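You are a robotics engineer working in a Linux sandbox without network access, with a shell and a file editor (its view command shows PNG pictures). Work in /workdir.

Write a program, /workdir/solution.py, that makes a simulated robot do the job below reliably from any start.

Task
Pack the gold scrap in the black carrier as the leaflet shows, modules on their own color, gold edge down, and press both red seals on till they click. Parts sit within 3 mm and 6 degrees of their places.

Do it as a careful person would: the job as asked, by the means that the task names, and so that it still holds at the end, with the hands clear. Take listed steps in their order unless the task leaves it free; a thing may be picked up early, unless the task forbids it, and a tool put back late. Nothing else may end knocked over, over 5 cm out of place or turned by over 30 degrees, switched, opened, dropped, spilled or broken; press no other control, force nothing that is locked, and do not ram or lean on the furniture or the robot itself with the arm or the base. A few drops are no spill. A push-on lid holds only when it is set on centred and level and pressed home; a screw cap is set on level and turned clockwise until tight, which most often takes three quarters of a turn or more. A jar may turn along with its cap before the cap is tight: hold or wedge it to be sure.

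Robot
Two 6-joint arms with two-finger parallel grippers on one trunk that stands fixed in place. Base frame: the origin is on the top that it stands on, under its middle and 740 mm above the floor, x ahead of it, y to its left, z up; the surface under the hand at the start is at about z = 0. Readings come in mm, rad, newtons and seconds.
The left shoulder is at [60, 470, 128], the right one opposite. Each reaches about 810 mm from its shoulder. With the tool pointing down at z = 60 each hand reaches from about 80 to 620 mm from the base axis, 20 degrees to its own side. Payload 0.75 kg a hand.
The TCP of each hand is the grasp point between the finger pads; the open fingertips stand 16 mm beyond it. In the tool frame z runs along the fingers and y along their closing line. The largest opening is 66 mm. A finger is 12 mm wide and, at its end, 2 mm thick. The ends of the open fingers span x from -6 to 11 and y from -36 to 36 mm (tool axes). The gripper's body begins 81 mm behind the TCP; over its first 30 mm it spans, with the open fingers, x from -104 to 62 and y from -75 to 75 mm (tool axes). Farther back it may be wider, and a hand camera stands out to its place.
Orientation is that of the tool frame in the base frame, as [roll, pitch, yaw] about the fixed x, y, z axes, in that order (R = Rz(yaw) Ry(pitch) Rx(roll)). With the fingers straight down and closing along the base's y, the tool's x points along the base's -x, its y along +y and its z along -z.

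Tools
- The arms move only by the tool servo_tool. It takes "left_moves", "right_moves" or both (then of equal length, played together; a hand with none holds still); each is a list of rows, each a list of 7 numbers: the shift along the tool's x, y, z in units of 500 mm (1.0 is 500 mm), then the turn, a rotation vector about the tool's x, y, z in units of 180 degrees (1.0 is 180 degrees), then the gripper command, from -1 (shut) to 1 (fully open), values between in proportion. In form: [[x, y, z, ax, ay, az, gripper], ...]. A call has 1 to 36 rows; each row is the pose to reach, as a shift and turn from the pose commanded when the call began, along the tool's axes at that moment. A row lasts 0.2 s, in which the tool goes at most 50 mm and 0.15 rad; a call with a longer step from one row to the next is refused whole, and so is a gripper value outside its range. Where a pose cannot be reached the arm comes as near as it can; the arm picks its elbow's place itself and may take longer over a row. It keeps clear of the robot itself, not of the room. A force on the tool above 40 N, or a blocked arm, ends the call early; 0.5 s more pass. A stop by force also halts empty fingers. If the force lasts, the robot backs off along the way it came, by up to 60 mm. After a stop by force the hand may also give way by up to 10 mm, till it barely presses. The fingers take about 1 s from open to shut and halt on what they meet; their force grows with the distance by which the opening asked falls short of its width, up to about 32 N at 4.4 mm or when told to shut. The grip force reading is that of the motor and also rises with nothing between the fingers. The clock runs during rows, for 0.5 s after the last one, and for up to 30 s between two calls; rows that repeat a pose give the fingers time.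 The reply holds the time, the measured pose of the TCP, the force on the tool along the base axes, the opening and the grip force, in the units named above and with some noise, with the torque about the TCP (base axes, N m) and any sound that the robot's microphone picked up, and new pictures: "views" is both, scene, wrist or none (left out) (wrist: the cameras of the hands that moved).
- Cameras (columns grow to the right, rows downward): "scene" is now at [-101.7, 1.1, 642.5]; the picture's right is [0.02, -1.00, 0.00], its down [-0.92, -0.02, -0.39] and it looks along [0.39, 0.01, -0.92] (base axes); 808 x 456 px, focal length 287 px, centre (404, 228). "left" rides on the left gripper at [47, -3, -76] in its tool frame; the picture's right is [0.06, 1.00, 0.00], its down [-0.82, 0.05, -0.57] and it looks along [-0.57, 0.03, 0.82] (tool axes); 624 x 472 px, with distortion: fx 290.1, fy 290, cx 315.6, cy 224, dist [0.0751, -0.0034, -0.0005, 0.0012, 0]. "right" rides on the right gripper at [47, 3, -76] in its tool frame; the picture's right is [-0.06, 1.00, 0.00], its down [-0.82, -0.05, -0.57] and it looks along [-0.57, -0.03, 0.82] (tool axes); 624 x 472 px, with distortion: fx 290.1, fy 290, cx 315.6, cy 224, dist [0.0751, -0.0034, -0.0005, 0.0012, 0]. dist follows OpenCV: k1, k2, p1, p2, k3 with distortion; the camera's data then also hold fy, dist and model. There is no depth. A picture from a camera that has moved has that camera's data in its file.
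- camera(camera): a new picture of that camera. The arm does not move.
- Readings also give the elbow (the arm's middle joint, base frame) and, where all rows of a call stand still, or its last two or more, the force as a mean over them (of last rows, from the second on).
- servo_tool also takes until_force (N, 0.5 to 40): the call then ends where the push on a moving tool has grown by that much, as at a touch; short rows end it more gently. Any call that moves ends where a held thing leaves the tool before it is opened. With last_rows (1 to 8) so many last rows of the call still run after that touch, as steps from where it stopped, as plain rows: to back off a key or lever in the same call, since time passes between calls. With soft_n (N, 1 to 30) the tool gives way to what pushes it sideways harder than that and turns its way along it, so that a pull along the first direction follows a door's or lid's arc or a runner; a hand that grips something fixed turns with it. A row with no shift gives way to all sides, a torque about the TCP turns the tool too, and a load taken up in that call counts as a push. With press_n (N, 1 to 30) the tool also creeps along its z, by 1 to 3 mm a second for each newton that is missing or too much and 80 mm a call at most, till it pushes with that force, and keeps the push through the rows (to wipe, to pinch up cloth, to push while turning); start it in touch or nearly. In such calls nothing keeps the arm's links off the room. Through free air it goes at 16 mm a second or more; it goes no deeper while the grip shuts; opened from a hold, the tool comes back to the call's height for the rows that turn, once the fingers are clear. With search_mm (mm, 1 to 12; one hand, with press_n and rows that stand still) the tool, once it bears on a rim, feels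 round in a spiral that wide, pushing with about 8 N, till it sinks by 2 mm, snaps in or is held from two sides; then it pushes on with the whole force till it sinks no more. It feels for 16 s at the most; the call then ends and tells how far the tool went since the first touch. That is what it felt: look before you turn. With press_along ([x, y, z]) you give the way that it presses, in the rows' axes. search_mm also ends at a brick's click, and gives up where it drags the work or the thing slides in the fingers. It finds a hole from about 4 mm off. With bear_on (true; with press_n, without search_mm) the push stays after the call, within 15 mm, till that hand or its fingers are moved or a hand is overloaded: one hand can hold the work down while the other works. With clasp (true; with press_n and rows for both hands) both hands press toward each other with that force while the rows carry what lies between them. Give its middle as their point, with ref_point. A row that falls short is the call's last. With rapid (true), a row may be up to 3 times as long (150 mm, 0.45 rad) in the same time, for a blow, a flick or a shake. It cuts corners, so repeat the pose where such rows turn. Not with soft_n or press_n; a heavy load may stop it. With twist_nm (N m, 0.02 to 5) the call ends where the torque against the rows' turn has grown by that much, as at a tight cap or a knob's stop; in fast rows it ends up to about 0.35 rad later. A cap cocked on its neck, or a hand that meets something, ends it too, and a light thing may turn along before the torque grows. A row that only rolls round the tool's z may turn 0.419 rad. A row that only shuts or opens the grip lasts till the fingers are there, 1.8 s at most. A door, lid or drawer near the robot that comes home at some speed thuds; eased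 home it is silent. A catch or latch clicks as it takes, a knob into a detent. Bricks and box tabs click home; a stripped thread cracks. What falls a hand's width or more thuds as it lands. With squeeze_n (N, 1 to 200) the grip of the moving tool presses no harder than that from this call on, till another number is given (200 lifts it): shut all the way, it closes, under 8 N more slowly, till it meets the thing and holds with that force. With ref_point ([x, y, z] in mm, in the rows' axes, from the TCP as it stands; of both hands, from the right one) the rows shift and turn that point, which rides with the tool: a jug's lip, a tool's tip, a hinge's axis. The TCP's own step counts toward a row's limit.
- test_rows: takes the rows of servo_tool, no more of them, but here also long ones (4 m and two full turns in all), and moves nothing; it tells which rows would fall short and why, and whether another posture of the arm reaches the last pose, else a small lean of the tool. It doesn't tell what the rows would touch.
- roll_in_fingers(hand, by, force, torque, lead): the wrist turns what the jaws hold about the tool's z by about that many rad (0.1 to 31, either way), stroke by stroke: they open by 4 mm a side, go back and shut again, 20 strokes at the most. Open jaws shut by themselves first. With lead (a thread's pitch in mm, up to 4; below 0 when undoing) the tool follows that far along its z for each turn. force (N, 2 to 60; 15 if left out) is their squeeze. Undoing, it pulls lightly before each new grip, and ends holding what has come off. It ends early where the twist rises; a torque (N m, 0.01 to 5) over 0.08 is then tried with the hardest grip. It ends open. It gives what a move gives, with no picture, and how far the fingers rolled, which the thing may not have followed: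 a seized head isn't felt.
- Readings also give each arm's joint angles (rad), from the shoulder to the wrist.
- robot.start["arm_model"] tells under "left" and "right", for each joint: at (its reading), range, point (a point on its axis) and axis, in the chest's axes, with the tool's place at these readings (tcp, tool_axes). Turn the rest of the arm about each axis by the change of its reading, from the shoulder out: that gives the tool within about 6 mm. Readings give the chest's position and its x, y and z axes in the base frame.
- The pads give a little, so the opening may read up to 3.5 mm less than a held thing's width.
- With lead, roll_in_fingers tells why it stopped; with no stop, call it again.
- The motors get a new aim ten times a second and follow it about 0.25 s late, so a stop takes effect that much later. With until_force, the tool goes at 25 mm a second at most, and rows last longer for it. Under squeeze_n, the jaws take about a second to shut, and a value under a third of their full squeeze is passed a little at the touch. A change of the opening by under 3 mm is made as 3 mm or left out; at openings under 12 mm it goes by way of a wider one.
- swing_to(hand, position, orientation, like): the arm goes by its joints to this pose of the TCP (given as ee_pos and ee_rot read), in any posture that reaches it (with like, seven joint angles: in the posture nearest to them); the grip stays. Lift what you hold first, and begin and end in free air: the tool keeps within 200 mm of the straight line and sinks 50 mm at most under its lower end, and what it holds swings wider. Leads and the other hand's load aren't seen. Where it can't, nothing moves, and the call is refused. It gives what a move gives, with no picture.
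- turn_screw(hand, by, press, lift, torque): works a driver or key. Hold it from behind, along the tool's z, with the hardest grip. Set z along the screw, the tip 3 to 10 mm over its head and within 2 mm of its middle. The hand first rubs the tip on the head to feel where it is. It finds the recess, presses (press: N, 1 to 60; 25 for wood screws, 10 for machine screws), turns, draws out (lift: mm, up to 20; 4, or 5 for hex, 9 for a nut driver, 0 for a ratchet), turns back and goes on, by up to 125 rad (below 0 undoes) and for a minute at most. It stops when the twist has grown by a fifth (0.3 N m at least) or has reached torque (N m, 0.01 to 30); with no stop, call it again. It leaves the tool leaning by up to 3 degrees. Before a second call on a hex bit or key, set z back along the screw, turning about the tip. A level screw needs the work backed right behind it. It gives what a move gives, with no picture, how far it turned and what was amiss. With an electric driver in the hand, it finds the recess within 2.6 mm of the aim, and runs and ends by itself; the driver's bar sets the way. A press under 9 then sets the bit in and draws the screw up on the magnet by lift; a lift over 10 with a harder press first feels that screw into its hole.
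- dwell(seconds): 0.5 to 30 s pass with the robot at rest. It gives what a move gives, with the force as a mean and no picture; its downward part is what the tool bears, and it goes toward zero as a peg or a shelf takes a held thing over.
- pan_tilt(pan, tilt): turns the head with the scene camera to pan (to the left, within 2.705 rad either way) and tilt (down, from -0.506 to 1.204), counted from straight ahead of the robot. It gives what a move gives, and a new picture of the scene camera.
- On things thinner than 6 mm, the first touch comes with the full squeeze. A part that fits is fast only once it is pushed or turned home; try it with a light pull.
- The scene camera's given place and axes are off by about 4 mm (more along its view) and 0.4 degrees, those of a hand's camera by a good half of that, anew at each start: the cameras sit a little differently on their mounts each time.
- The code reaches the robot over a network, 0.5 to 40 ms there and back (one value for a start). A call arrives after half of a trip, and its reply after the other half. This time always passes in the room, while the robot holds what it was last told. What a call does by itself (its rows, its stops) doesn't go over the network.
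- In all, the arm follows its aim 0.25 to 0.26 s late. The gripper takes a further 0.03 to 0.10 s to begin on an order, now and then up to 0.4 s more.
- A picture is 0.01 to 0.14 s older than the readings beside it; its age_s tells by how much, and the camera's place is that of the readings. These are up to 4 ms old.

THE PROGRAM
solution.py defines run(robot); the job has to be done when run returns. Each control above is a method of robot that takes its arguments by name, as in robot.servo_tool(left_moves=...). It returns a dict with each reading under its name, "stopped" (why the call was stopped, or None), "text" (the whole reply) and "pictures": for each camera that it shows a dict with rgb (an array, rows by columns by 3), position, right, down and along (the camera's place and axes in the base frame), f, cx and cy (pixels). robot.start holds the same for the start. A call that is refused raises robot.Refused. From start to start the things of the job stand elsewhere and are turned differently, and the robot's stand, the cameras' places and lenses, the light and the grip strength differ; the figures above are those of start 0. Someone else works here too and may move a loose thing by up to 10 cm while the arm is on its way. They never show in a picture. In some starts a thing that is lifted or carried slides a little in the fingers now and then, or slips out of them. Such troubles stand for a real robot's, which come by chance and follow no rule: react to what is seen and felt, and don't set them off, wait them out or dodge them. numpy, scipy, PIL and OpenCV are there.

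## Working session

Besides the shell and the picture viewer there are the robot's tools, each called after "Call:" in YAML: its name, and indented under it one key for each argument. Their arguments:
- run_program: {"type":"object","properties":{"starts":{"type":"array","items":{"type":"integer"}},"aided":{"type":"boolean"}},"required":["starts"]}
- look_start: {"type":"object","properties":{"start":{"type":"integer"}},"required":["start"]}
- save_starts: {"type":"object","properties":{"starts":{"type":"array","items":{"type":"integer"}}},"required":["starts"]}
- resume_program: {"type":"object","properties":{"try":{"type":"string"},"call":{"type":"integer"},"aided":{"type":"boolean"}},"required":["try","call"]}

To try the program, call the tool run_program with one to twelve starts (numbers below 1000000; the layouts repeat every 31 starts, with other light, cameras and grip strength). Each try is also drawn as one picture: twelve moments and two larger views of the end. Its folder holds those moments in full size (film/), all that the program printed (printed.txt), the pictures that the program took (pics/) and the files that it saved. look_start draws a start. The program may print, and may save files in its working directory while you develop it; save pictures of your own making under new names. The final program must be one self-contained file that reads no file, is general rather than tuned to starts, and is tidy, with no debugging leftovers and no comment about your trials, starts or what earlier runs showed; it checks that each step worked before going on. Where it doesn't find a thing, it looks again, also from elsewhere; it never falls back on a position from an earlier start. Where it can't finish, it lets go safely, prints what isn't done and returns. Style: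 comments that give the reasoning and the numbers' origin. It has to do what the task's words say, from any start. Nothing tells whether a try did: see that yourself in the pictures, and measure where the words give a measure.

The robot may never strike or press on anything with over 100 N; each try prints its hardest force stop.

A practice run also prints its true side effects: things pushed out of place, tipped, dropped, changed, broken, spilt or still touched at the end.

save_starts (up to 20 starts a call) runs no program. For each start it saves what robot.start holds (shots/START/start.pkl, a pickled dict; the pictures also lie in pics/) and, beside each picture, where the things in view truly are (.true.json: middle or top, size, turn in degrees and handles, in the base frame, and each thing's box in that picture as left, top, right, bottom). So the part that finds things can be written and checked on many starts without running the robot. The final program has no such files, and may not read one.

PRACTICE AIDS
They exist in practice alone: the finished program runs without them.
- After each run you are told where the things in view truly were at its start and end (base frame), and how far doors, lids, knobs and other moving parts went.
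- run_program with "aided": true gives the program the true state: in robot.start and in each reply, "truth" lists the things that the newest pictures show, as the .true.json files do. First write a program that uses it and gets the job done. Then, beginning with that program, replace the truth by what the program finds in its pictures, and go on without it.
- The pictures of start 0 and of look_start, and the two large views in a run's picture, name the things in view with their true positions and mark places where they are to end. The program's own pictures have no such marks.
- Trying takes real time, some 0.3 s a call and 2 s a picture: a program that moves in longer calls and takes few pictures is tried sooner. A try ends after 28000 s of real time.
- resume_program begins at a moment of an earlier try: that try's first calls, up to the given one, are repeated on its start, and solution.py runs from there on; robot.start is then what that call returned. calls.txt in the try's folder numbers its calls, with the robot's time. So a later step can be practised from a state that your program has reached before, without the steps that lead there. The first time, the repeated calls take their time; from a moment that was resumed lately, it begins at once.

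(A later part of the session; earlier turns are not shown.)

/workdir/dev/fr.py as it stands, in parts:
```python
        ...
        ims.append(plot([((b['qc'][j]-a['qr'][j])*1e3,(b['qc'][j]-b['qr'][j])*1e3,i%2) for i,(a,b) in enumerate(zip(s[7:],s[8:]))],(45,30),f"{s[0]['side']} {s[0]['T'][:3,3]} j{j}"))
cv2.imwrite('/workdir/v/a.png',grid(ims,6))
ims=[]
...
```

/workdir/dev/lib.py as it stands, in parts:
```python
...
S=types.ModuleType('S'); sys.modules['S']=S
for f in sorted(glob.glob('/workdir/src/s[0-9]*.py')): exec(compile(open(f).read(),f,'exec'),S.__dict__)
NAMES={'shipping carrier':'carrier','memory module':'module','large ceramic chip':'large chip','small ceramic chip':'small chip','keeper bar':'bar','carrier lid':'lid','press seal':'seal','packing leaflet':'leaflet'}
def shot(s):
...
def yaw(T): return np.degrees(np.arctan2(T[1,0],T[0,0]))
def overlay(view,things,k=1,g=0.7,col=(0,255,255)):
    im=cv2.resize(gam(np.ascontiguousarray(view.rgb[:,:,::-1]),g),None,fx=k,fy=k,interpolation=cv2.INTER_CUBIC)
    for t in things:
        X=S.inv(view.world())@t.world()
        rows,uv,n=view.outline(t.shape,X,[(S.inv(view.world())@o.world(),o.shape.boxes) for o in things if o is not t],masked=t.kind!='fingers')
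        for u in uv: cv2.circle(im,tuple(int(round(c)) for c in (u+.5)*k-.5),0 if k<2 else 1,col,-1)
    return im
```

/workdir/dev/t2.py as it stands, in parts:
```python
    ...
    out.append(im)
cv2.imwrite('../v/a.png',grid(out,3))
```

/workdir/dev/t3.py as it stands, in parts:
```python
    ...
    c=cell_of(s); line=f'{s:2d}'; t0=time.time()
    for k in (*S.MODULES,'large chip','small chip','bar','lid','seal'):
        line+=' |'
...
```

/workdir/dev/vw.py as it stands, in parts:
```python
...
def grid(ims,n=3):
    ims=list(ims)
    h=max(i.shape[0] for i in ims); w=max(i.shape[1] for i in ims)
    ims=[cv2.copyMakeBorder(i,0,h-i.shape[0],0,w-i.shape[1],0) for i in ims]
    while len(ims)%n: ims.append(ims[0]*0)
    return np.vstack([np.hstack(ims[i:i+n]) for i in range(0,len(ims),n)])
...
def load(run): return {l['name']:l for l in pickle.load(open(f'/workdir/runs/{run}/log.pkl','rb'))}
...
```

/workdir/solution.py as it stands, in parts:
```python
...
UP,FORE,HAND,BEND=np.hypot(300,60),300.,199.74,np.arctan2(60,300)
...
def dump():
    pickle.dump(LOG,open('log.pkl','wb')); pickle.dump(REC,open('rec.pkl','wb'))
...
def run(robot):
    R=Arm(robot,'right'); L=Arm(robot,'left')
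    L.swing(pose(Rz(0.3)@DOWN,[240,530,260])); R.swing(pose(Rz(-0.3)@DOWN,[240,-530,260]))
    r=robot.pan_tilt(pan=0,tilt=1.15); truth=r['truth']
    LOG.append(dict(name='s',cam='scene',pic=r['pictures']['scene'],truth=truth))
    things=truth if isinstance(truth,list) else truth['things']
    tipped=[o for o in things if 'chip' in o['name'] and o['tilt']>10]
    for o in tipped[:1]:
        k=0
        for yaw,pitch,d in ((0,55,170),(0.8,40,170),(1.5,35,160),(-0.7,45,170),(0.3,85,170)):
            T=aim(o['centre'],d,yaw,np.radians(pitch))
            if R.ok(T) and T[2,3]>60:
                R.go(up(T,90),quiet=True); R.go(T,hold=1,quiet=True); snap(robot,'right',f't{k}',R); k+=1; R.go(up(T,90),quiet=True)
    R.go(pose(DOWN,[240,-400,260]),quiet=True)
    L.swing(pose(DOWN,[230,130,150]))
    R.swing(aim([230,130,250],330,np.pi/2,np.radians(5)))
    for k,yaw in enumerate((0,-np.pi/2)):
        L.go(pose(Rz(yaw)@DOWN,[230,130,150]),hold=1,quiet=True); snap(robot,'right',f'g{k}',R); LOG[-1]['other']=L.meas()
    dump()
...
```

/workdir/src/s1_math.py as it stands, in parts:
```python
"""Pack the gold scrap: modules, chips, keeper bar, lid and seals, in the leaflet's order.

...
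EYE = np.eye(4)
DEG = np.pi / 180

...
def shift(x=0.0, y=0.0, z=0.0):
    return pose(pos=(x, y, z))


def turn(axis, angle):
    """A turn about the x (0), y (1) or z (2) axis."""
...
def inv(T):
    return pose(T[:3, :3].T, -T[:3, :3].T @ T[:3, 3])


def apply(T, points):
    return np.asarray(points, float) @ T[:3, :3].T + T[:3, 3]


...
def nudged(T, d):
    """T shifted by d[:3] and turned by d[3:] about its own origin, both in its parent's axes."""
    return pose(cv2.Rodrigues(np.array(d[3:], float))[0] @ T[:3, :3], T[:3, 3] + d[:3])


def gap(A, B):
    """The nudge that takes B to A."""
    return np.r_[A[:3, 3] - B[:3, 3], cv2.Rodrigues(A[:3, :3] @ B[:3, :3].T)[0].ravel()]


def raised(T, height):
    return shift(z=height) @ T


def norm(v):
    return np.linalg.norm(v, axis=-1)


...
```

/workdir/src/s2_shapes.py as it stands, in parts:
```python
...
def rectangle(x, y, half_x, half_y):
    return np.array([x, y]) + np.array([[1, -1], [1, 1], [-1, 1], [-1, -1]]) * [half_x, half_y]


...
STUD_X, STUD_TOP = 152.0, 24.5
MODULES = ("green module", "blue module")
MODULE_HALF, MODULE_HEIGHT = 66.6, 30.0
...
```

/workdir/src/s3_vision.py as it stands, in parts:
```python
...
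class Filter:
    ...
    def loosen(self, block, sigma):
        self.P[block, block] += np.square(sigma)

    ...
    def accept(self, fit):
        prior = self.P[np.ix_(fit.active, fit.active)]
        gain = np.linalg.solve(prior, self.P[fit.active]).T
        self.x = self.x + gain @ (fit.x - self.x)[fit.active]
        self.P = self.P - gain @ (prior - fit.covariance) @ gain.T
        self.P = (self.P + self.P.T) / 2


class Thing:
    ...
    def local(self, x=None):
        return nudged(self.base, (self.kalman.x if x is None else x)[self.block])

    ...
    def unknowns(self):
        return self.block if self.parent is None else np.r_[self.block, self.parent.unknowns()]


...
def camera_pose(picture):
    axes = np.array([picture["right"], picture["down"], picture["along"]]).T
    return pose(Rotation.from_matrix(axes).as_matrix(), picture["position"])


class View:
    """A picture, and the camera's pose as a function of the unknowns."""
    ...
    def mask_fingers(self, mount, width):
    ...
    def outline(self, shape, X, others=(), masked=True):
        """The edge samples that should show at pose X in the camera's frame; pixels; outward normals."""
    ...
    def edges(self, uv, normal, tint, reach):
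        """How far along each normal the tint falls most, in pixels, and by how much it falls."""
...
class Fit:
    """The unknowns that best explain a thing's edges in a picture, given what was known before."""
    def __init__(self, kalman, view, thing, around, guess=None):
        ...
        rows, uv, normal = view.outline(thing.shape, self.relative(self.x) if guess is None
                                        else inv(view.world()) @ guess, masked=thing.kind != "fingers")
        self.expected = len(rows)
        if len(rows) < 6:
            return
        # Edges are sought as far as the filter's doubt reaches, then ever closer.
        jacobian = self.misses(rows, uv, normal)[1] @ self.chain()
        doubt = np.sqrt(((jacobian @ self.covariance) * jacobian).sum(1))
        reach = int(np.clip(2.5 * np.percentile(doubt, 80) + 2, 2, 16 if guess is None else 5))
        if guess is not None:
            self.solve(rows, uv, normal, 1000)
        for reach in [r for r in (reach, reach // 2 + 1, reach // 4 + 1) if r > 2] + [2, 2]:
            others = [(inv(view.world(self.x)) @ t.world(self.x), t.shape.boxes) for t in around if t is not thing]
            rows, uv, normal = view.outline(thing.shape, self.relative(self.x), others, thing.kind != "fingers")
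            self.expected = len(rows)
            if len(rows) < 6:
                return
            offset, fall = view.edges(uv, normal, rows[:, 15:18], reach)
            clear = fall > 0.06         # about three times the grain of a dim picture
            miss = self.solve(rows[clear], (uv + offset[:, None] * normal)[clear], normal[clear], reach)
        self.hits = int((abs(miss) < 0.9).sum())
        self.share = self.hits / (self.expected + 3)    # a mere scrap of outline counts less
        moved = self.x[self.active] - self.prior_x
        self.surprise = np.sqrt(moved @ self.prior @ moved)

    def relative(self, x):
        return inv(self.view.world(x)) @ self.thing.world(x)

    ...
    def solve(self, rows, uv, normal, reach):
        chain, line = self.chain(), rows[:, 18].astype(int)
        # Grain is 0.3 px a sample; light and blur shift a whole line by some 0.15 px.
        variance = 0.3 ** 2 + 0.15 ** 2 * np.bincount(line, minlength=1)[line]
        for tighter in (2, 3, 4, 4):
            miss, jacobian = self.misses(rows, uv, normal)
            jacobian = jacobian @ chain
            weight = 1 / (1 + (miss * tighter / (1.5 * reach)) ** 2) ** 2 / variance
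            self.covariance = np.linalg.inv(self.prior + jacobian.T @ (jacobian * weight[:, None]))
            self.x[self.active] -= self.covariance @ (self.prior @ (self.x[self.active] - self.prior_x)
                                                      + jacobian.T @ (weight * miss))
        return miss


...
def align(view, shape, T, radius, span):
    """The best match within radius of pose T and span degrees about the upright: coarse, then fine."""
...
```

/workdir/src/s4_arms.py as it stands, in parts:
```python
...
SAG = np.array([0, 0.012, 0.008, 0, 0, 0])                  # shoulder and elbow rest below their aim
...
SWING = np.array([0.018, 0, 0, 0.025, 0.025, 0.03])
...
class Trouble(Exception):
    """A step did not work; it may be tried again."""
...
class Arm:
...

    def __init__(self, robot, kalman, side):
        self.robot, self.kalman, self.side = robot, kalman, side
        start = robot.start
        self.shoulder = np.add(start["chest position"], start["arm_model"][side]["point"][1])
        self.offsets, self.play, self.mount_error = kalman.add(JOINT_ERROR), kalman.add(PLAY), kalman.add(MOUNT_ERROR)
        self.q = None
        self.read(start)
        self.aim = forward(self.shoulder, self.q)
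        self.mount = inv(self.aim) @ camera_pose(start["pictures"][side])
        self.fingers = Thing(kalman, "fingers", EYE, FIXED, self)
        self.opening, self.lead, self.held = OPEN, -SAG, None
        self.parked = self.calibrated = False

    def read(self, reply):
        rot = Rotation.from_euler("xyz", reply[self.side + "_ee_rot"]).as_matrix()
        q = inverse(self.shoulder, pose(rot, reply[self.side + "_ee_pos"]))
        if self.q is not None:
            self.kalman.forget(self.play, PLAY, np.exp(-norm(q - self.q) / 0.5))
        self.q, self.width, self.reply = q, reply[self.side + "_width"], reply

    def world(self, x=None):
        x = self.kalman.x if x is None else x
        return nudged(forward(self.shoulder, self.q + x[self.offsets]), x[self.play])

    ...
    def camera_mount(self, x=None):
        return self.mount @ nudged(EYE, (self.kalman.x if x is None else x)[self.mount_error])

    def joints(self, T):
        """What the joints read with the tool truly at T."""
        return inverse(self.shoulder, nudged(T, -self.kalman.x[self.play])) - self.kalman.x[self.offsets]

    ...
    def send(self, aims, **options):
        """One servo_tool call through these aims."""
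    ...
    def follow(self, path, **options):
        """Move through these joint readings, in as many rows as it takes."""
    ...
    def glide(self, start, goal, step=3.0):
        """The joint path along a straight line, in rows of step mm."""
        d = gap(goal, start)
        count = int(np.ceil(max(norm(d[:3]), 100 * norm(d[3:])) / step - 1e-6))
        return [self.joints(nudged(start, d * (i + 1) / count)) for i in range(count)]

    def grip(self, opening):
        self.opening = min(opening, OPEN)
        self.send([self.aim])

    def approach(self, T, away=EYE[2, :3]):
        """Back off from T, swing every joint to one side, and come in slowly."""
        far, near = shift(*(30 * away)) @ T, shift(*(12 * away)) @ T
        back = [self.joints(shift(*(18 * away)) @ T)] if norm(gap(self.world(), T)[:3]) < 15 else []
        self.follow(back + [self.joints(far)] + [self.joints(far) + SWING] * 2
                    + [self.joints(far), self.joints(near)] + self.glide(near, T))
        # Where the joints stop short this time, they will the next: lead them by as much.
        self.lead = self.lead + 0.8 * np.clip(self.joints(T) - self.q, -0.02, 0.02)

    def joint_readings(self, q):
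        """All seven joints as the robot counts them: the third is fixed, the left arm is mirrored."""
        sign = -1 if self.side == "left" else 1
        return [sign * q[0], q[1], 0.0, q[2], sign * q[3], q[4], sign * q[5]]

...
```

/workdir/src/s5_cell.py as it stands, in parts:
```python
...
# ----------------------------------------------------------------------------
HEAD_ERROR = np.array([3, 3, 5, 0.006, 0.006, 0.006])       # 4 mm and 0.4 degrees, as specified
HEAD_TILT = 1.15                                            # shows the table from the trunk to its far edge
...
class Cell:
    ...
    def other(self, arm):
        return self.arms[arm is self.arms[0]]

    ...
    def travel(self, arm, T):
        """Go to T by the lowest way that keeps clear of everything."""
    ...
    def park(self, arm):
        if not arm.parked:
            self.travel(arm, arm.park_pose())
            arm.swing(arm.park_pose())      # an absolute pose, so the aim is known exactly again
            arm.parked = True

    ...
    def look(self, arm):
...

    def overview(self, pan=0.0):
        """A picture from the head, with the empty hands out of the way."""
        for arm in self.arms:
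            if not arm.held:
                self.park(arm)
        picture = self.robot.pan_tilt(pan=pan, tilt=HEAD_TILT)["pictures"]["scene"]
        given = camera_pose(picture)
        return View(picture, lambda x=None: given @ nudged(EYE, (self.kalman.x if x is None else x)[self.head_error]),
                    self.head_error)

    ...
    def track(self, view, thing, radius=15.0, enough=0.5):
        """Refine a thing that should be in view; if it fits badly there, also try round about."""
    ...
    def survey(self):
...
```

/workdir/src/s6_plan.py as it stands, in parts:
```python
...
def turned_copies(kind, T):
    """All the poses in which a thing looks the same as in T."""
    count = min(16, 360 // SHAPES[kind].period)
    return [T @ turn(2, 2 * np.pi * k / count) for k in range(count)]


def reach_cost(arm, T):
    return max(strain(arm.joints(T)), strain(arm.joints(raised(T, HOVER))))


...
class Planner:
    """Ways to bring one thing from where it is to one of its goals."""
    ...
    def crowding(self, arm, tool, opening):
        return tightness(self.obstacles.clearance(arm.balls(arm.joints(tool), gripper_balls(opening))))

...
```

```bash
cd /workdir; cat > src/s7_job.py <<'E'
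# ----------------------------------------------------------------------------
# The job
# ----------------------------------------------------------------------------
# The leaflet's steps: what goes where, in the carrier's frame.
STEPS = ([(MODULES[i // 3], shift(x, 0, FLOOR) @ turn(2, np.pi / 2)) for i, x in enumerate(SLOT_X)]
         + [(kind, shift(PAD_X[kind], y, PAD_TOP)) for kind in PAD_X for y in (-PAD_Y, PAD_Y)]
         + [("bar", shift(BAR_X, 0, FLOOR + MODULE_HEIGHT)), ("lid", shift(z=FLOOR))]
         + [("seal", shift(x, 0, FLOOR + TAB_TOP)) for x in (-STUD_X, STUD_X)])
# For each kind: how far above its seat it first meets the carrier, and how exactly it must be aimed there.
ENTRY = {"green module": (SLOT_TOP - FLOOR, 1.0), "blue module": (SLOT_TOP - FLOOR, 1.0),
         "large chip": (GUIDE_TOP - PAD_TOP - PINS, 0.55), "small chip": (GUIDE_TOP - PAD_TOP - PINS, 0.55),
         "bar": (POST_TOP - FLOOR - MODULE_HEIGHT, 0.8), "lid": (STUD_TOP - FLOOR, 1.3),
         "seal": (STUD_TOP - FLOOR - TAB_TOP, 0.7)}
SLIDING = np.array([1.0, 0.05, 1.0, 0.002, 0.02, 0.002])    # what a load may do in the fingers unseen
JOSTLED = np.array([2, 2, 0, 0, 0, 0.012])                  # the carrier is loose and yields to any push


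def footprint(thing):
    x, y, z, half_x, half_y, half_z = thing.shape.boxes[0]
    if thing.kind == "seal":
        half_x = half_y = 0
    return np.c_[rectangle(x, y, half_x, half_y), np.full(4, z - half_z)]


class Packer:
    def __init__(self, robot):
        self.robot, self.cell = robot, Cell(robot)
        self.kalman = self.cell.kalman

    # -- exact positioning ----------------------------------------------------
    def home_in(self, arm, target, points, tolerance, observe, away=UP):
        """Approach again and again until these tool points are within tolerance of their place."""
        def miss():
            off = apply(arm.world(), points) - apply(target(), points)
            along = off @ away
            return max(norm(off - np.outer(along, away)).max(), abs(along).max() / 2)

        for attempt in range(12):
            arm.approach(target(), away, 1 / (1 + min(attempt, 3) / 2))
            allowed = tolerance * (1 + max(0, attempt - 3) / 8)
            if attempt == 0 or miss() < allowed:    # the readings alone show when to go round again
                observe()
                if miss() < allowed:
                    return
        raise Trouble(f"the {arm.side} hand does not settle where it should")

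    def sight(self, arm, thing):
        if not self.cell.track(self.cell.look(arm), thing, enough=0.35):
            raise Trouble(f"the {thing.kind} is not where it was")

    def check_load(self, arm, view):
        self.kalman.loosen(arm.held.block, SLIDING)
        self.cell.track(view, arm.held, enough=0.3)

    # -- taking and leaving ---------------------------------------------------
    def take(self, arm, thing, grasp, away=UP):
        """From a first look at a distance to closed fingers."""
        def target(height):
            return shift(*(height * away)) @ thing.world() @ grasp.T

        arm.opening = OPEN
        self.cell.travel(arm, target(HOVER))
        self.sight(arm, thing)
        arm.grip(grasp.opening)
        tips = TIP + np.array([[0, -1, 0], [0, 1, 0]]) * grasp.opening / 2
        self.home_in(arm, lambda: target(6), tips, 1.8, lambda: None, away)
        arm.follow(arm.glide(target(6), target(0)))
        in_hand = gap(inv(arm.world()) @ thing.world(), inv(grasp.T))
        arm.grip(0)
        if not grasp.width - 5 < arm.width < grasp.width + 3:      # the pads give by up to 3.5 mm
            arm.grip(grasp.opening)
            raise Trouble(f"the fingers missed the {thing.kind}")
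        # Closing centres the thing and squares it to the pads; the rest stays as it was.
        thing.put(nudged(inv(grasp.T), in_hand * [1, 0, 1, 0, 1, 0]), IN_GRIP, arm)
        arm.held, arm.grasp = thing, grasp

    def pick(self, arm, thing, grasp):
        self.cell.park(self.cell.other(arm))
        self.take(arm, thing, grasp)
        self.back_off(arm)
        self.check_load(arm, self.cell.look(arm))

    def back_off(self, arm, away=UP):
        start = arm.world()
        arm.follow(arm.glide(start, shift(*(HOVER * away)) @ start, 10))

    def release(self, arm, parent=None):
        thing = arm.held
        T = thing.world()
        arm.grip(arm.grasp.opening)
        arm.held = None
        thing.put(T if parent is None else inv(parent.world()) @ T, PROPPED / 3, parent)
        self.back_off(arm)
        arm.grip(OPEN)

    def set_down(self, arm, spot):
        """Leave the load on a free spot of the table."""
        thing = arm.held
        self.cell.travel(arm, raised(spot @ inv(thing.local()), HOVER))
        self.check_load(arm, self.cell.look(arm))
        T = spot @ inv(thing.local())
        self.home_in(arm, lambda: raised(T, 6), apply(thing.local(), footprint(thing)), 2.5, lambda: None)
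        arm.follow(arm.glide(raised(T, 6), T))
        self.release(arm)
        thing.put(spot, RESTING)
        self.sight(arm, thing)

    def hand_over(self, giver, meeting, grasp):
        thing, taker, given = giver.held, self.cell.other(giver), giver.grasp
        self.cell.travel(giver, meeting @ inv(thing.local()))
        self.check_load(giver, self.cell.look(giver))
        self.take(taker, thing, grasp, -(thing.world() @ grasp.T)[:3, 2])
        giver.held = None
        giver.grip(given.opening)
        self.back_off(giver, -giver.world()[:3, 2])
        giver.opening = OPEN
        self.cell.park(giver)
        self.check_load(taker, self.cell.look(taker))

    # -- seating --------------------------------------------------------------
    def line_up(self, arm, place):
        """Hold the load just above its entry; place is its pose there, in the carrier's frame."""
        thing, carrier = arm.held, self.cell.carrier

        def target():
            return carrier.world() @ place @ inv(thing.local())

        def observe():
            view = self.cell.look(arm)
            self.check_load(arm, view)
            if not self.cell.track(view, carrier):
                raise Trouble("the carrier is not where it was")

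        self.cell.travel(arm, raised(target(), 42))
        observe()
        self.home_in(arm, target, apply(thing.local(), footprint(thing)), ENTRY[thing.kind][1], observe)

    def lower(self, arm, *places):
        """Move the load through these poses in the carrier's frame; how far it stays above the last."""
        tools = [self.cell.carrier.world() @ place @ inv(arm.held.local()) for place in places]
        arm.follow([q for a, b in zip(tools, tools[1:]) for q in arm.glide(a, b)])
        return apply(arm.world(), TIP)[2] - apply(tools[-1], TIP)[2]

    def insert_module(self, arm, seat):
        """The slot's end walls have no lead-in: dip the near end in short of its wall, slide it up to it."""
        end = np.sign(arm.grasp.T[0, 3])
        corner = np.array([end * MODULE_HALF, 0, 0])

        def dipped(short, height):
            return seat @ shift(-end * short, 0, height) @ shift(*corner) @ turn(1, end * 2.5 * DEG) @ shift(*-corner)

        depth = ENTRY[arm.held.kind][0]
        self.line_up(arm, dipped(2.0, depth + 1.5))
        self.lower(arm, dipped(2.0, depth + 1.5), dipped(2.0, depth - 3.5))
        short = 2.0
        for _ in range(4):
            now = -end * (apply(inv(self.cell.carrier.world() @ seat) @ arm.held.world(), corner) - corner)[0]
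            if now < 0:
                break
            self.lower(arm, dipped(short, depth - 3.5), dipped(short - now - 1, depth - 3.5))
            short -= now + 1
        return self.lower(arm, dipped(short, depth - 3.5), seat @ shift(-end * short, 0, 2))

    def insert(self, arm, seat):
        thing = arm.held
        if thing.kind in MODULES:
            left = self.insert_module(arm, seat)
        else:
            entry = raised(seat, ENTRY[thing.kind][0] + 1.3)
            self.line_up(arm, entry)
            left = self.lower(arm, entry, seat)
        if thing.kind == "seal":
            arm.send([arm.aim] * 10, press_n=28, press_along=(arm.world()[:3, :3].T @ -UP).tolist())
        self.release(arm, self.cell.carrier)
        self.kalman.loosen(self.cell.carrier.block, JOSTLED)
        thing.put(seat, PROPPED / 3, self.cell.carrier)
        view = self.cell.look(arm)
        self.cell.track(view, self.cell.carrier)
        self.cell.track(view, thing)

    # -- the steps ------------------------------------------------------------
    def pack(self, kind, seat):
        cell = self.cell
        goal = cell.carrier.world() @ seat
        thing = min((t for t in cell.all(kind) if t.seat is None), key=lambda t: norm(gap(t.world(), goal)[:2]))
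        for _ in range(3):
            planner, start = Planner(cell, thing), thing.world()
            goals = turned_copies(kind, cell.carrier.world() @ seat)
            direct = planner.direct(start, goals)
            detour = None
            if not direct or direct[0] > 7:
                detour = (planner.handover if kind in MODULES else planner.relay)(start, goals)
            if detour and (not direct or detour[0] + 5 < direct[0]):
                _, arm, grasp, place, *taken = detour
                self.pick(arm, thing, grasp)
                if not taken:
                    self.set_down(arm, place)
                    continue
                self.hand_over(arm, place, *taken)
                arm = cell.other(arm)
            elif direct:
                _, arm, grasp, _ = direct
                self.pick(arm, thing, grasp)
            else:
                raise Trouble(f"no hand can bring the {kind} to its place")
            planner = Planner(cell, thing)
            seats = turned_copies(kind, seat)
            seat = min(seats, key=lambda s: reach_cost(arm, cell.carrier.world() @ s @ arm.grasp.T)
                       + planner.crowding(arm, cell.carrier.world() @ s @ arm.grasp.T, arm.grasp.opening))
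            self.insert(arm, seat)
            thing.seat = seat
            return

    def work(self):
        self.cell.survey()
        for kind, seat in STEPS:
            self.pack(kind, seat)
        for arm in self.cell.arms:
            self.cell.park(arm)


def run(robot):
    Packer(robot).work()
E
python3 - <<'E'
p='/workdir/src/s4_arms.py'; s=open(p).read()
a=s.index('    def approach('); b=s.index('    def joint_readings')
s=s[:a]+'''    def approach(self, T, away, gain):
        """Back off from T, swing every joint to one side, and come in slowly."""
        far, near = self.joints(shift(*(40 * away)) @ T), shift(*(12 * away)) @ T
        back = [self.joints(shift(*(18 * away)) @ T)] if norm(gap(self.world(), T)[:3]) < 15 else []
        self.follow(back + [far, far + SWING, far + SWING, far, self.joints(near), self.joints(near)]
                    + self.glide(near, T))
        # Where the joints stop short this time, they will the next: lead them by as much.
        self.lead = self.lead + gain * np.clip(self.joints(T) - self.q, -0.02, 0.02)

'''+s[b:]
s=s.replace('self.opening, self.lead, self.held = OPEN, -SAG, None','self.opening, self.lead, self.held, self.grasp = OPEN, -SAG, None, None')
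s=s.replace('np.exp(-norm(q - self.q) / 0.5))','0.99 * np.exp(-norm(q - self.q) / 0.5))')
open(p,'w').write(s)
p='/workdir/src/s1_math.py'; s=open(p).read()
s=s.replace('DEG = np.pi / 180','UP = np.array([0.0, 0, 1])\nDEG = np.pi / 180')
open(p,'w').write(s)
E
cat > dev/debug.py <<'E'


# ============================ development only ===============================
import pickle, time, traceback, os
np.set_printoptions(suppress=True, precision=2, linewidth=220)
_LOG = open('log.txt', 'w'); _D = dict(cell=None, n=0, calls=0, t=0.0, truth=None, depth=0)
def L(*a): print(f"{_D['t']:6.1f} #{_D['calls']}", *a, file=_LOG, flush=True)
class _Rob:
    def __init__(s, r): s._r = r; s.start = r.start; s.Refused = r.Refused
    def __getattr__(s, name):
        f = getattr(s._r, name)
        def g(**kw):
            try: r = f(**kw)
            except Exception as e: L('   !!', name, 'refused', e); raise
            _D['calls'] += 1; _D['t'] = r.get('time', _D['t'])
            if r.get('pictures'): _D['truth'] = r.get('truth'); _D['pic'] = list(r['pictures'].values())[0]
            odd = [l for l in r['text'].split('\n') if l and not l.startswith(('left_', 'right_', 'chest', 'head', 'time', 'truth'))]
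            if name not in ('camera', 'pan_tilt') and (odd or r['stopped']): L('   !!', name, r['stopped'], odd)
            return r
        return g
class _P(pickle.Pickler):
    def persistent_id(s, o):
        if isinstance(o, _Rob): return 'robot'
        if isinstance(o, Shape): return 'shape ' + next((k for k, v in SHAPES.items() if v is o), '')
        if isinstance(o, type) and o.__module__ == __name__: return 'class ' + o.__name__
def _name(t): return f"{t.kind}{[u for u in _D['cell'].things if u.kind == t.kind].index(t) if t in _D['cell'].things else '?'}"
def _fmt(T):
    return f"{T[:3, 3].round(1)} yaw {np.degrees(np.arctan2(T[1, 0], T[0, 0])):.1f} tilt {np.degrees(np.arccos(np.clip(T[2, 2], -1, 1))):.1f}"
_NM = {'carrier': 'shipping carrier', 'green module': 'memory module', 'blue module': 'memory module', 'large chip': 'large ceramic chip', 'small chip': 'small ceramic chip', 'bar': 'keeper bar', 'lid': 'carrier lid', 'seal': 'press seal'}
_H = {'carrier': 26, 'green module': 15, 'blue module': 15, 'large chip': 4, 'small chip': 4, 'bar': 7.8, 'lid': 37, 'seal': 8.3}
def _truth(t):
    tr = _D['truth']
    if not tr or t.kind not in _NM: return ''
    tr = [o for o in (tr if isinstance(tr, list) else tr['things']) if o['name'] == _NM[t.kind]]
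    if not tr: return ''
    c = apply(t.world(), [0, 0, _H[t.kind]]); o = min(tr, key=lambda o: norm(c - o['centre']))
    return f"ERR {(c - o['centre']).round(1)} true yaw {o['yaw']} tilt {o['tilt']}"
def _overlay(view, extra=()):
    im = (255 * (view.rgb[:, :, ::-1] / 255.) ** 0.65).astype('uint8').copy(); ts = _D['cell'].things + [t for t in extra if t not in _D['cell'].things]
    for t in ts:
        rows, uv, n = view.outline(t.shape, inv(view.world()) @ t.world(), [(inv(view.world()) @ o.world(), o.shape.boxes) for o in ts if o is not t])
        for u in uv: im[int(round(u[1])), int(round(u[0]))] = (0, 255, 255)
    cv2.imwrite(f"ov{view.n:03d}.jpg", im, [cv2.IMWRITE_JPEG_QUALITY, 93])
def _wrap(cls, name, before=None, after=None):
    f = getattr(cls, name)
    def g(s, *a, **k):
        if before: before(s, *a, **k)
        r = f(s, *a, **k)
        if after: after(r, s, *a, **k)
        return r
    setattr(cls, name, g)
def _snap(view, cell, arm=None, **k):
    _D['n'] += 1; view.n = _D['n']; side = arm.side if isinstance(arm, Arm) else 'scene'
    keep = [a.reply for a in cell.arms]
    for a in cell.arms: a.reply = None
    pic = dict(_D['pic']); pic['rgb'] = cv2.imencode('.png', pic['rgb'])[1]
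    with open(f"st{view.n:03d}.pkl", 'wb') as f: _P(f).dump(dict(cell=cell, side=side, pic=pic, truth=_D['truth'], call=_D['calls']))
    for a, r in zip(cell.arms, keep): a.reply = r
    L(f"  look {view.n} {side}"); _overlay(view)
_wrap(Cell, 'look', after=_snap); _wrap(Cell, 'overview', after=_snap)
_wrap(Cell, '__init__', before=lambda s, r: _D.update(cell=s))
_FITS = []
_wrap(Fit, '__init__', after=lambda r, s, *a, **k: _FITS.append(f"{s.hits}/{s.expected}s{s.surprise:.1f}"))
def _tr(r, cell, view, t, *a, **k):
    L(f"   {'ok  ' if r else 'FAIL'} {_name(t)} {' '.join(_FITS[-4:])} {_fmt(t.world())}", f"nudge {cell.kalman.x[t.block] * [1, 1, 1, 57.3, 57.3, 57.3]}" if t.parent is not None else '', _truth(t)); _overlay(view, [t])
for n in ('track', 'detect'): _wrap(Cell, n, before=lambda *a, **k: _FITS.clear(), after=_tr)
def _ap(r, arm, T, *a, **k): L(f"  approach {arm.side[0]} miss {gap(arm.world(), T) * [1, 1, 1, 1e3, 1e3, 1e3]} lead {(arm.lead * 1e3).round(0)} q2 {arm.q[2]:.2f}")
_wrap(Arm, 'approach', after=_ap)
_wrap(Arm, 'grip', after=lambda r, arm, o: L(f"  grip {arm.side[0]} {o:.0f} -> {arm.width} F {arm.reply[arm.side + '_grasp_force']}"))
def _lo(r, s, arm, *p):
    L(f"  lower left {r:.1f} off {gap(inv(s.cell.carrier.world()) @ arm.held.world(), p[-1]) * [1, 1, 1, 1e3, 1e3, 1e3]} F {arm.reply[arm.side + '_force']} w {arm.width}")
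_wrap(Packer, 'lower', after=_lo)
def _arg(a):
    if isinstance(a, Arm): return a.side
    if isinstance(a, Thing): return _name(a)
    if isinstance(a, Grasp): return f"G({apply(a.T, TIP).round(0)} z {a.T[:3, 2]} x {a.T[:3, 0]})"
    if isinstance(a, np.ndarray) and a.shape == (4, 4): return _fmt(a)
    return str(a)[:60]
for cls, names in ((Packer, 'pack take set_down hand_over insert release recover settle nudge press'), (Cell, 'park find hunt calibrate')):
    for n in names.split():
        if hasattr(cls, n): _wrap(cls, n, before=lambda s, *a, n=n, **k: None if n == 'park' and a[0].parked else L(n.upper() if n == 'pack' else n, *map(_arg, a)))
_wrap(Trouble, '__init__', before=lambda s, *a: L('TROUBLE', *a))
_run = run
def run(robot):
    t0 = time.time()
    try: _run(_Rob(robot))
    except Exception: traceback.print_exc(limit=-4); L(traceback.format_exc())
    L('END real', round(time.time() - t0), 'cpu', round(time.process_time()), [(a.side, (a.kalman.x[a.offsets] * 1e3).round(0), a.kalman.x[a.mount_error]) for a in _D['cell'].arms])
E
cat > build.sh <<'E'
#!/bin/sh
cd /workdir; cat src/s[0-9]*.py > solution.py
[ "$1" = final ] || cat dev/debug.py $1 >> solution.py
python3 -m py_compile solution.py && wc -l solution.py
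E
chmod +x build.sh; ./build.sh; df -h /workdir | tail -1; (cd dev; timeout 1500 python3 t3.py $(seq 0 30) > ../v/plan.txt 2>&1 &)
```

```text
1524 solution.py
/dev/vda        252G  1.8G   80G   3% /
```

Call:
run_program:
  starts: [0]
  aided: true

```text
start 0: the program ran to its end; ended at 54 s after 23 calls; force stops 0; side effects: none; picture: runs/010_start0/film.png
truly, at the start (base frame, mm): shipping carrier middle [310.0, -80.0, 26.0], turned -90.0 degrees; memory module middle [285.0, -331.0, 23.0], turned -90.0 degrees; memory module middle [285.0, -409.0, 23.0], turned -90.0 degrees; memory module middle [285.0, -357.0, 23.0], turned -90.0 degrees; memory module middle [285.0, -435.0, 23.0], turned -90.0 degrees; memory module middle [285.0, -305.0, 23.0], turned -90.0 degrees; memory module middle [285.0, -383.0, 23.0], turned -90.0 degrees; large ceramic chip middle [434.0, -272.0, 20.0], turned -92.0 degrees; large ceramic chip middle [430.0, -415.0, 20.0], turned -90.0 degrees; small ceramic chip middle [429.0, -336.0, 20.0], turned -79.0 degrees; small ceramic chip middle [432.0, -473.0, 20.0], turned -91.0 degrees; keeper bar middle [470.0, -26.0, 8.0], turned -88.0 degrees; carrier lid middle [213.0, 278.0, 37.0], turned -171.0 degrees; press seal middle [181.0, 93.0, 9.0], turned -101.0 degrees; press seal middle [198.0, -75.0, 9.0], turned 100.0 degrees; packing leaflet middle [603.0, -30.0, 133.0], turned -92.0 degrees
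truly, at the end (base frame, mm): shipping carrier middle [310.0, -80.0, 26.0], turned -90.0 degrees; memory module middle [285.0, -331.0, 23.0], turned -90.0 degrees; memory module middle [285.0, -409.0, 23.0], turned -90.0 degrees; memory module middle [285.0, -357.0, 23.0], turned -90.0 degrees; memory module middle [285.0, -435.0, 23.0], turned -90.0 degrees; memory module middle [285.0, -305.0, 23.0], turned -90.0 degrees; memory module middle [285.0, -383.0, 23.0], turned -90.0 degrees; large ceramic chip middle [434.0, -272.0, 20.0], turned -92.0 degrees; large ceramic chip middle [430.0, -415.0, 20.0], turned -90.0 degrees; small ceramic chip middle [429.0, -336.0, 20.0], turned -79.0 degrees; small ceramic chip middle [432.0, -473.0, 20.0], turned -91.0 degrees; keeper bar middle [470.0, -26.0, 8.0], turned -88.0 degrees; carrier lid middle [213.0, 278.0, 37.0], turned -171.0 degrees; press seal middle [181.0, 93.0, 9.0], turned -101.0 degrees; press seal middle [198.0, -75.0, 9.0], turned 100.0 degrees
Traceback (most recent call last):
  File "solution.py", line 1428, in work
    self.cell.survey()
    ~~~~~~~~~~~~~~~~^^
  File "solution.py", line 1028, in survey
    self.calibrate(arm)
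    ~~~~~~~~~~~~~~^^^^^
  File "solution.py", line 1484, in g
    r = f(s, *a, **k)
  File "solution.py", line 1044, in calibrate
    raise Trouble(f"the {arm.side} camera does not see the carrier")
<run_path>.Trouble: the left camera does not see the carrier
```

```bash
cd /workdir; cat runs/010_start0/log.txt | cut -c1-200; ls runs/010_start0; wc -l src/*; cat v/plan.txt
```

```text
   4.5 #3   look 1 scene
   4.5 #3    ok   carrier0 604/609s1.9 604/609s1.9 [316.4 -86.6   0. ] yaw -89.5 tilt 0.0  ERR [ 6.4 -6.6  0. ] true yaw -90.0 tilt 0
   4.5 #3    ok   leaflet0 78/92s1.4 78/92s1.4 [513.  -30.6   0. ] yaw -2.9 tilt 0.0  
   4.5 #3    ok   rack0 41/282s2.3 147/308s0.5 168/308s1.2 168/308s2.1 [ 297.9 -378.6   -0. ] yaw -1.6 tilt 0.0  
   4.5 #3    ok   lid0 93/104s1.5 93/104s1.5 [217.1 271.2  -0. ] yaw 10.8 tilt 0.0  ERR [ 4.1 -6.8 -0. ] true yaw -171.0 tilt 0
   4.5 #3    ok   bar0 120/138s0.3 120/138s0.3 [476.  -31.2  -0. ] yaw -88.1 tilt 0.0  ERR [ 6.  -5.2 -0.2] true yaw -88.0 tilt 0
   4.5 #3    ok   seal0 32/32s0.2 32/32s0.2 [205.2 -81.6  -0. ] yaw 0.0 tilt 0.0  ERR [ 7.2 -6.6 -0.7] true yaw 100.0 tilt 0
   4.5 #3    ok   seal1 31/31s0.2 31/31s0.2 [186.4  85.6  -0. ] yaw 0.0 tilt 0.0  ERR [ 5.4 -7.4 -0.7] true yaw -101.0 tilt 0
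   4.5 #3    ok   large chip0 36/108s0.5 56/108s0.2 58/108s0.5 93/108s0.2 [ 440.9 -420.6   16. ] yaw -4.9 tilt 0.0  ERR [10.9 -5.6  0. ] true yaw -90.0 tilt 0
   4.5 #3    ok   large chip1 21/108s2.6 14/108s1.3 24/108s1.0 87/108s0.1 [ 441.8 -277.4   16. ] yaw 0.0 tilt 0.0  ERR [ 7.8 -5.4  0. ] true yaw -92.0 tilt 0
   4.5 #3 calibrate left
  13.4 #4    !! servo_tool None ["left joints allow a turn about the tool's z of: [2.618, -3.316]"]
  13.4 #5   look 2 left
  13.4 #5    FAIL carrier0 286/591s0.6 294/594s0.6 [317.3 -86.1   0. ] yaw -89.5 tilt 0.0  ERR [ 7.3 -6.1  0. ] true yaw -90.0 tilt 0
  13.4 #5 find carrier0 [317.31 -86.06   0.02]
  13.4 #5 park left
  17.9 #6    !! servo_tool None ["left joints allow a turn about the tool's z of: [2.967, -2.967]"]
  19.6 #8   look 3 scene
  19.6 #8    ok   carrier0 616/621s0.4 616/621s0.4 [317.3 -86.1  -0. ] yaw -89.5 tilt 0.0  ERR [ 7.3 -6.1 -0. ] true yaw -90.0 tilt 0
  24.8 #9    !! servo_tool None ["left joints allow a turn about the tool's z of: [2.618, -3.316]"]
  24.8 #10   look 4 left
  24.8 #10    FAIL carrier0 295/595s0.6 284/594s0.6 [317.3 -86.1  -0. ] yaw -89.5 tilt 0.0  ERR [ 7.3 -6.1 -0. ] true yaw -90.0 tilt 0
  24.8 #10 find carrier0 [317.26 -86.12  -0.  ]
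  24.8 #10 park left
  29.2 #11    !! servo_tool None ["left joints allow a turn about the tool's z of: [2.967, -2.967]"]
  31.0 #13   look 5 scene
  31.0 #13    ok   carrier0 616/621s0.3 616/621s0.3 [317.1 -86.2  -0. ] yaw -89.5 tilt 0.0  ERR [ 7.1 -6.2 -0. ] true yaw -90.0 tilt 0
  36.1 #14    !! servo_tool None ["left joints allow a turn about the tool's z of: [2.618, -3.316]"]
  36.1 #15   look 6 left
  36.1 #15    FAIL carrier0 338/582s2.1 305/585s0.5 [317.1 -86.2  -0. ] yaw -89.5 tilt 0.0  ERR [ 7.1 -6.2 -0. ] true yaw -90.0 tilt 0
  36.1 #15 find carrier0 [317.11 -86.17  -0.01]
  36.1 #15 park left
  40.6 #16    !! servo_tool None ["left joints allow a turn about the tool's z of: [2.967, -2.967]"]
  42.4 #18   look 7 scene
  42.4 #18    ok   carrier0 616/621s0.3 616/621s0.3 [317.  -86.2  -0. ] yaw -89.5 tilt 0.0  ERR [ 7.  -6.2 -0. ] true yaw -90.0 tilt 0
  47.5 #19    !! servo_tool None ["left joints allow a turn about the tool's z of: [2.618, -3.316]"]
  47.5 #20   look 8 left
  47.5 #20    FAIL carrier0 295/596s0.6 290/596s0.6 [317.  -86.2  -0. ] yaw -89.5 tilt 0.0  ERR [ 7.  -6.2 -0. ] true yaw -90.0 tilt 0
  47.5 #20 find carrier0 [316.98 -86.22  -0.  ]
  47.5 #20 park left
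  52.0 #21    !! servo_tool None ["left joints allow a turn about the tool's z of: [2.967, -2.967]"]
  53.8 #23   look 9 scene
  53.8 #23    ok   carrier0 616/621s0.3 616/621s0.3 [316.9 -86.3  -0. ] yaw -89.5 tilt 0.0  ERR [ 6.9 -6.3 -0. ] true yaw -90.0 tilt 0
  53.8 #23 TROUBLE the left camera does not see the carrier
  53.8 #23 Traceback (most recent call last):
  File "solution.py", line 1522, in run
    try: _run(_Rob(robot))
         ~~~~^^^^^^^^^^^^^
  File "solution.py", line 1436, in run
    Packer(robot).work()
    ~~~~~~~~~~~~~~~~~~^^
  File "solution.py", line 1428, in work
    self.cell.survey()
    ~~~~~~~~~~~~~~~~^^
  File "solution.py", line 1028, in survey
    self.calibrate(arm)
    ~~~~~~~~~~~~~~^^^^^
  File "solution.py", line 1484, in g
    r = f(s, *a, **k)
  File "solution.py", line 1044, in calibrate
    raise Trouble(f"the {arm.side} camera does not see the carrier")
<run_path>.Trouble: the left camera does not see the carrier

  53.8 #23 END real 43 cpu 10 [('left', array([-0., -0.,  0., -0.,  0., -0.]), array([-2.69, -1.18, -3.45,  0.  , -0.  , -0.  ])), ('right', array([0., 0., 0., 0., 0., 0.]), array([0., 0., 0., 0., 0.,
calls.txt
film
film.png
log.txt
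ov001.jpg
ov002.jpg
ov003.jpg
ov004.jpg
ov005.jpg
ov006.jpg
ov007.jpg
ov008.jpg
ov009.jpg
pics
printed.txt
solution.py
st001.pkl
st002.pkl
st003.pkl
st004.pkl
st005.pkl
st006.pkl
st007.pkl
st008.pkl
st009.pkl
  110 src/s1_math.py
  233 src/s2_shapes.py
  302 src/s3_vision.py
  179 src/s4_arms.py
  251 src/s5_cell.py
  138 src/s6_plan.py
  223 src/s7_job.py
 1436 total
 0 | r0/-0 r0/-0 r0/-0 | r1/-0 r0/-0 r0/-0 | r0/-0 r0/-0 | r0/-0 r0/-0 | l3/-30 | l1/20 | l0/-10 r0/-10 3s
 1 | r1/-20 r2/-20 r2/-20 | r2/-20 r2/-20 l1/-0 | l1/20 l9/40H4 | l3/30 -H5 | l0/-0 | l0/-0 | l0/10 l0/10 9s
 2 | r1/-0 r0/-0 r0/-0 | r1/-0 r0/-0 r0/-0 | r0/-0 r0/-0 | r0/-0 r0/-0 | l1/10 | l1/20 | -H0 r0/-10 20s
 3 | r3/-20 r2/-10 r1/-0 | r0/-0 r0/-0 r0/-0 | r0/-0 r0/-0 | r0/-0 r0/-0 | l0/-0 | l0/10 | l2/-30 -H0 16s
 4 | -H2 -H3 r3/-10 | r1/-10 r0/-0 r0/-0 | r0/-0 r0/-0 | r0/-0 r0/-0 | l0/-0 | l0/-0 | -H1 r0/-10 16s
```

```bash
cd /workdir; cat >> dev/lib.py <<'E'
class _U(pickle.Unpickler):
    def persistent_load(s,p):
        if p=='robot': return None
        k,n=p.split(' ',1)
        return getattr(S,n) if k=='class' else S.SHAPES.get(n)
def restore(run,n):
    """cell, view (as Cell.look/overview would give it), record"""
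    d=_U(open(glob.glob(f'/workdir/runs/{run}*')[0]+f'/st{n:03d}.pkl','rb')).load(); c=d['cell']; p=d['pic']; p['rgb']=cv2.imdecode(p['rgb'],1)
    if d['side']=='scene':
        C=S.camera_pose(p); v=S.View(p,lambda x=None:C@S.nudged(S.EYE,(c.kalman.x if x is None else x)[c.head_error]),c.head_error)
    else:
        a=d['arm']=c.arms[d['side']=='right']
        v=S.View(p,lambda x=None:a.world(x)@a.camera_mount(x),np.r_[a.unknowns(),a.mount_error]); v.mask_fingers(a.camera_mount(),max(a.width,0))
    return c,v,d
def fmt(T): return f"{T[:3,3].round(1)} yaw {yaw(T):.1f} tilt {np.degrees(np.arccos(np.clip(T[2,2],-1,1))):.1f}"
E
cat > dev/ov.py <<'E'
"""ov.py run n n n ... [c=cols] [k=scale] : overlays side by side (wrist pictures turned upright)"""
import sys,glob; from vw import *
a=[x for x in sys.argv[2:] if '=' not in x]; o=dict(x.split('=') for x in sys.argv[2:] if '=' in x)
ims=[]
for n in a:
    run,n=n.split(':') if ':' in n else (sys.argv[1],n)
    im=cv2.imread(glob.glob(f'/workdir/runs/{run}*')[0]+f'/ov{int(n):03d}.jpg')
    if 'crop' in o: u0,v0,u1,v1=map(int,o['crop'].split(',')); im=im[v0:v1,u0:u1]
    k=float(o.get('k',1)); im=cv2.resize(im,None,fx=k,fy=k,interpolation=cv2.INTER_AREA if k<1 else cv2.INTER_CUBIC)
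    cv2.putText(im,n,(4,16),0,.55,(255,255,255),2); ims.append(im)
cv2.imwrite('/workdir/v/a.png',grid(ims,int(o.get('c',min(3,len(ims))))))
E
cd dev; cat > t4.py <<'E'
from lib import *
c,v,d=restore('010',2)
t=c.carrier
sc,g=S.align(v,t.shape,t.world(),60,10); print(sc,fmt(g))
a=overlay(v,[t]); b0=t.base.copy(); x=c.kalman.x.copy()
f=S.Fit(c.kalman,v,t,c.things,g); print(f.share); c.kalman.accept(f); b=overlay(v,[t]); c.kalman.x=x
t.put(g,S.FIXED)
cv2.imwrite('../v/a.png',grid([a,overlay(v,[t]),b]))
E
python3 t4.py
```

```text
0.7250748 [320.5 -76.6   0. ] yaw -86.8 tilt 0.0
0.4983221476510067
```

View /workdir/v/a.png

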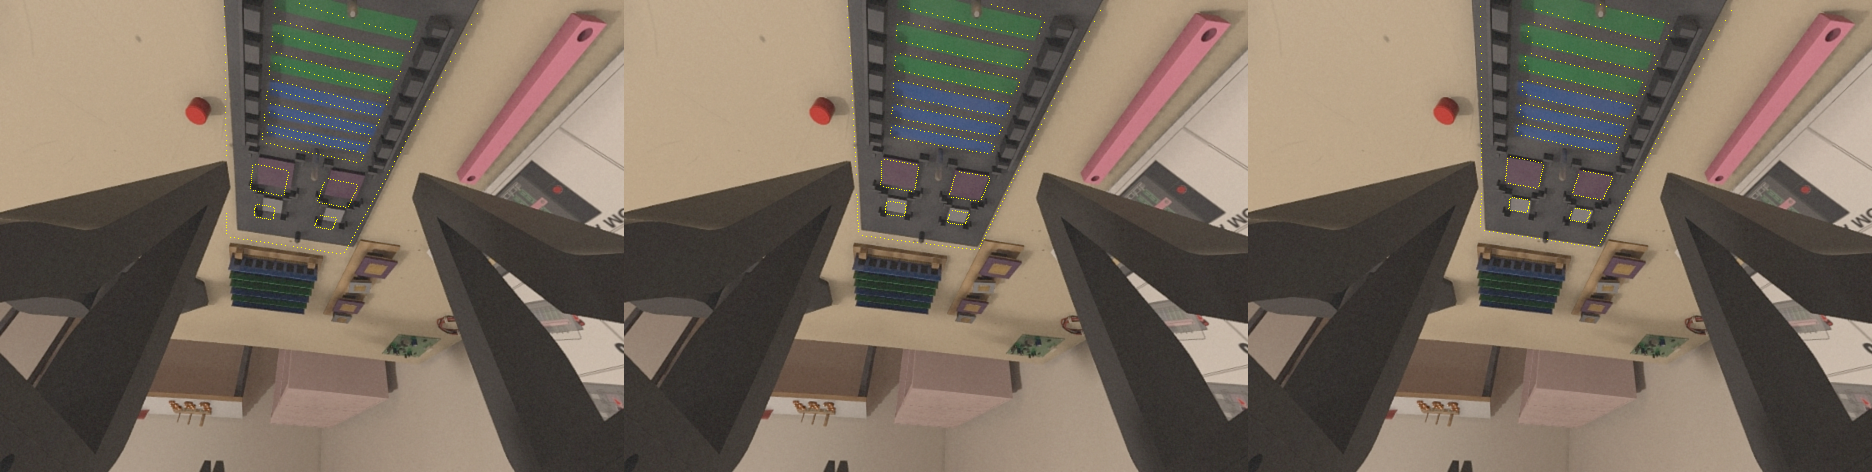

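```bash
cd /workdir; python3 - <<'E'
p='/workdir/src/s3_vision.py'; s=open(p).read()
a=s.index("        reach = int(np.clip(2.5"); b=s.index("        self.hits = int(")
s=s[:a]+'''        reach = int(np.clip(2.5 * np.percentile(doubt, 80) + 2, 2, 16 if guess is None else 10))
        if guess is not None:
            self.solve(rows, uv, normal, 1000)
        for _ in range(12):
            others = [(inv(view.world(self.x)) @ t.world(self.x), t.shape.boxes) for t in around if t is not thing]
            rows, uv, normal = view.outline(thing.shape, self.relative(self.x), others, thing.kind != "fingers")
            self.expected = len(rows)
            if len(rows) < 6:
                return
            offset, fall = view.edges(uv, normal, rows[:, 15:18], reach)
            clear = fall > 0.06         # about three times the grain of a dim picture
            miss = self.solve(rows[clear], (uv + offset[:, None] * normal)[clear], normal[clear], reach)
            if abs(miss + offset[clear]).max(initial=0) < reach / 4:
                if reach == 2:
                    break
                reach = reach // 2 + 1
'''+s[b:]
s=s.replace("for tighter in (2, 3, 4, 4):","for tighter in (1, 2, 3, 4):")
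open(p,'w').write(s)
p='/workdir/src/s5_cell.py'; s=open(p).read()
s=s.replace("HEAD_ERROR = np.array([3, 3, 5, 0.006, 0.006, 0.006]) ","HEAD_ERROR = np.array([4, 4, 6, 0.008, 0.008, 0.008]) ")
open(p,'w').write(s)
p='/workdir/dev/debug.py'; s=open(p).read()
s=s.replace("'time', 'truth')","'time', 'truth', 'left joints allow', 'right joints allow')")
open(p,'w').write(s)
E
cd dev; cat > t4.py <<'E'
from lib import *
M=pickle.load(open('mounts.pkl','rb')); print(list(M.items())[0])
for n in (2,4,6):
    c,v,d=restore('010',n); a=d['arm']; print(c.kalman.x[a.mount_error]*[1,1,1,1e3,1e3,1e3],a.camera_mount()[:3,3])
    t=c.carrier
    f=S.Fit(c.kalman,v,t,c.things); print(f.share)
    sc,g=S.align(v,t.shape,t.world(),60,10); 
    t0=time.time(); f=S.Fit(c.kalman,v,t,c.things,g); print(f.share,f.surprise,time.time()-t0,f.x[a.offsets]*1e3)
E
python3 t4.py
```

```text
((0, 'left'), array([[  0.06,  -0.82,  -0.57,  49.31],
       [  1.  ,   0.05,   0.04,  -5.46],
       [ -0.  ,  -0.57,   0.82, -77.39],
       [  0.  ,   0.  ,   0.  ,   1.  ]]))
[-2.69 -1.18 -3.45  0.27 -0.54 -0.03] [ 49.37  -5.21 -77.3 ]
0.49581239530988275
0.49747899159663866 0.5400770327567538 0.08695769309997559 [-8.91 -5.86 -4.96 -6.13 -2.06  0.63]
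[-2.69 -1.18 -3.45  0.27 -0.54 -0.03] [ 49.37  -5.21 -77.31]
0.4899665551839465
0.490787269681742 0.5842258666614769 0.0759270191192627 [-10.12  -5.18  -5.18  -6.88  -2.74   0.69]
[-2.69 -1.18 -3.45  0.27 -0.54 -0.03] [ 49.37  -5.21 -77.31]
0.5076923076923077
0.5308219178082192 0.44400492042345996 0.07605552673339844 [-7.13 -5.52 -3.95 -4.89 -1.09  0.47]
```

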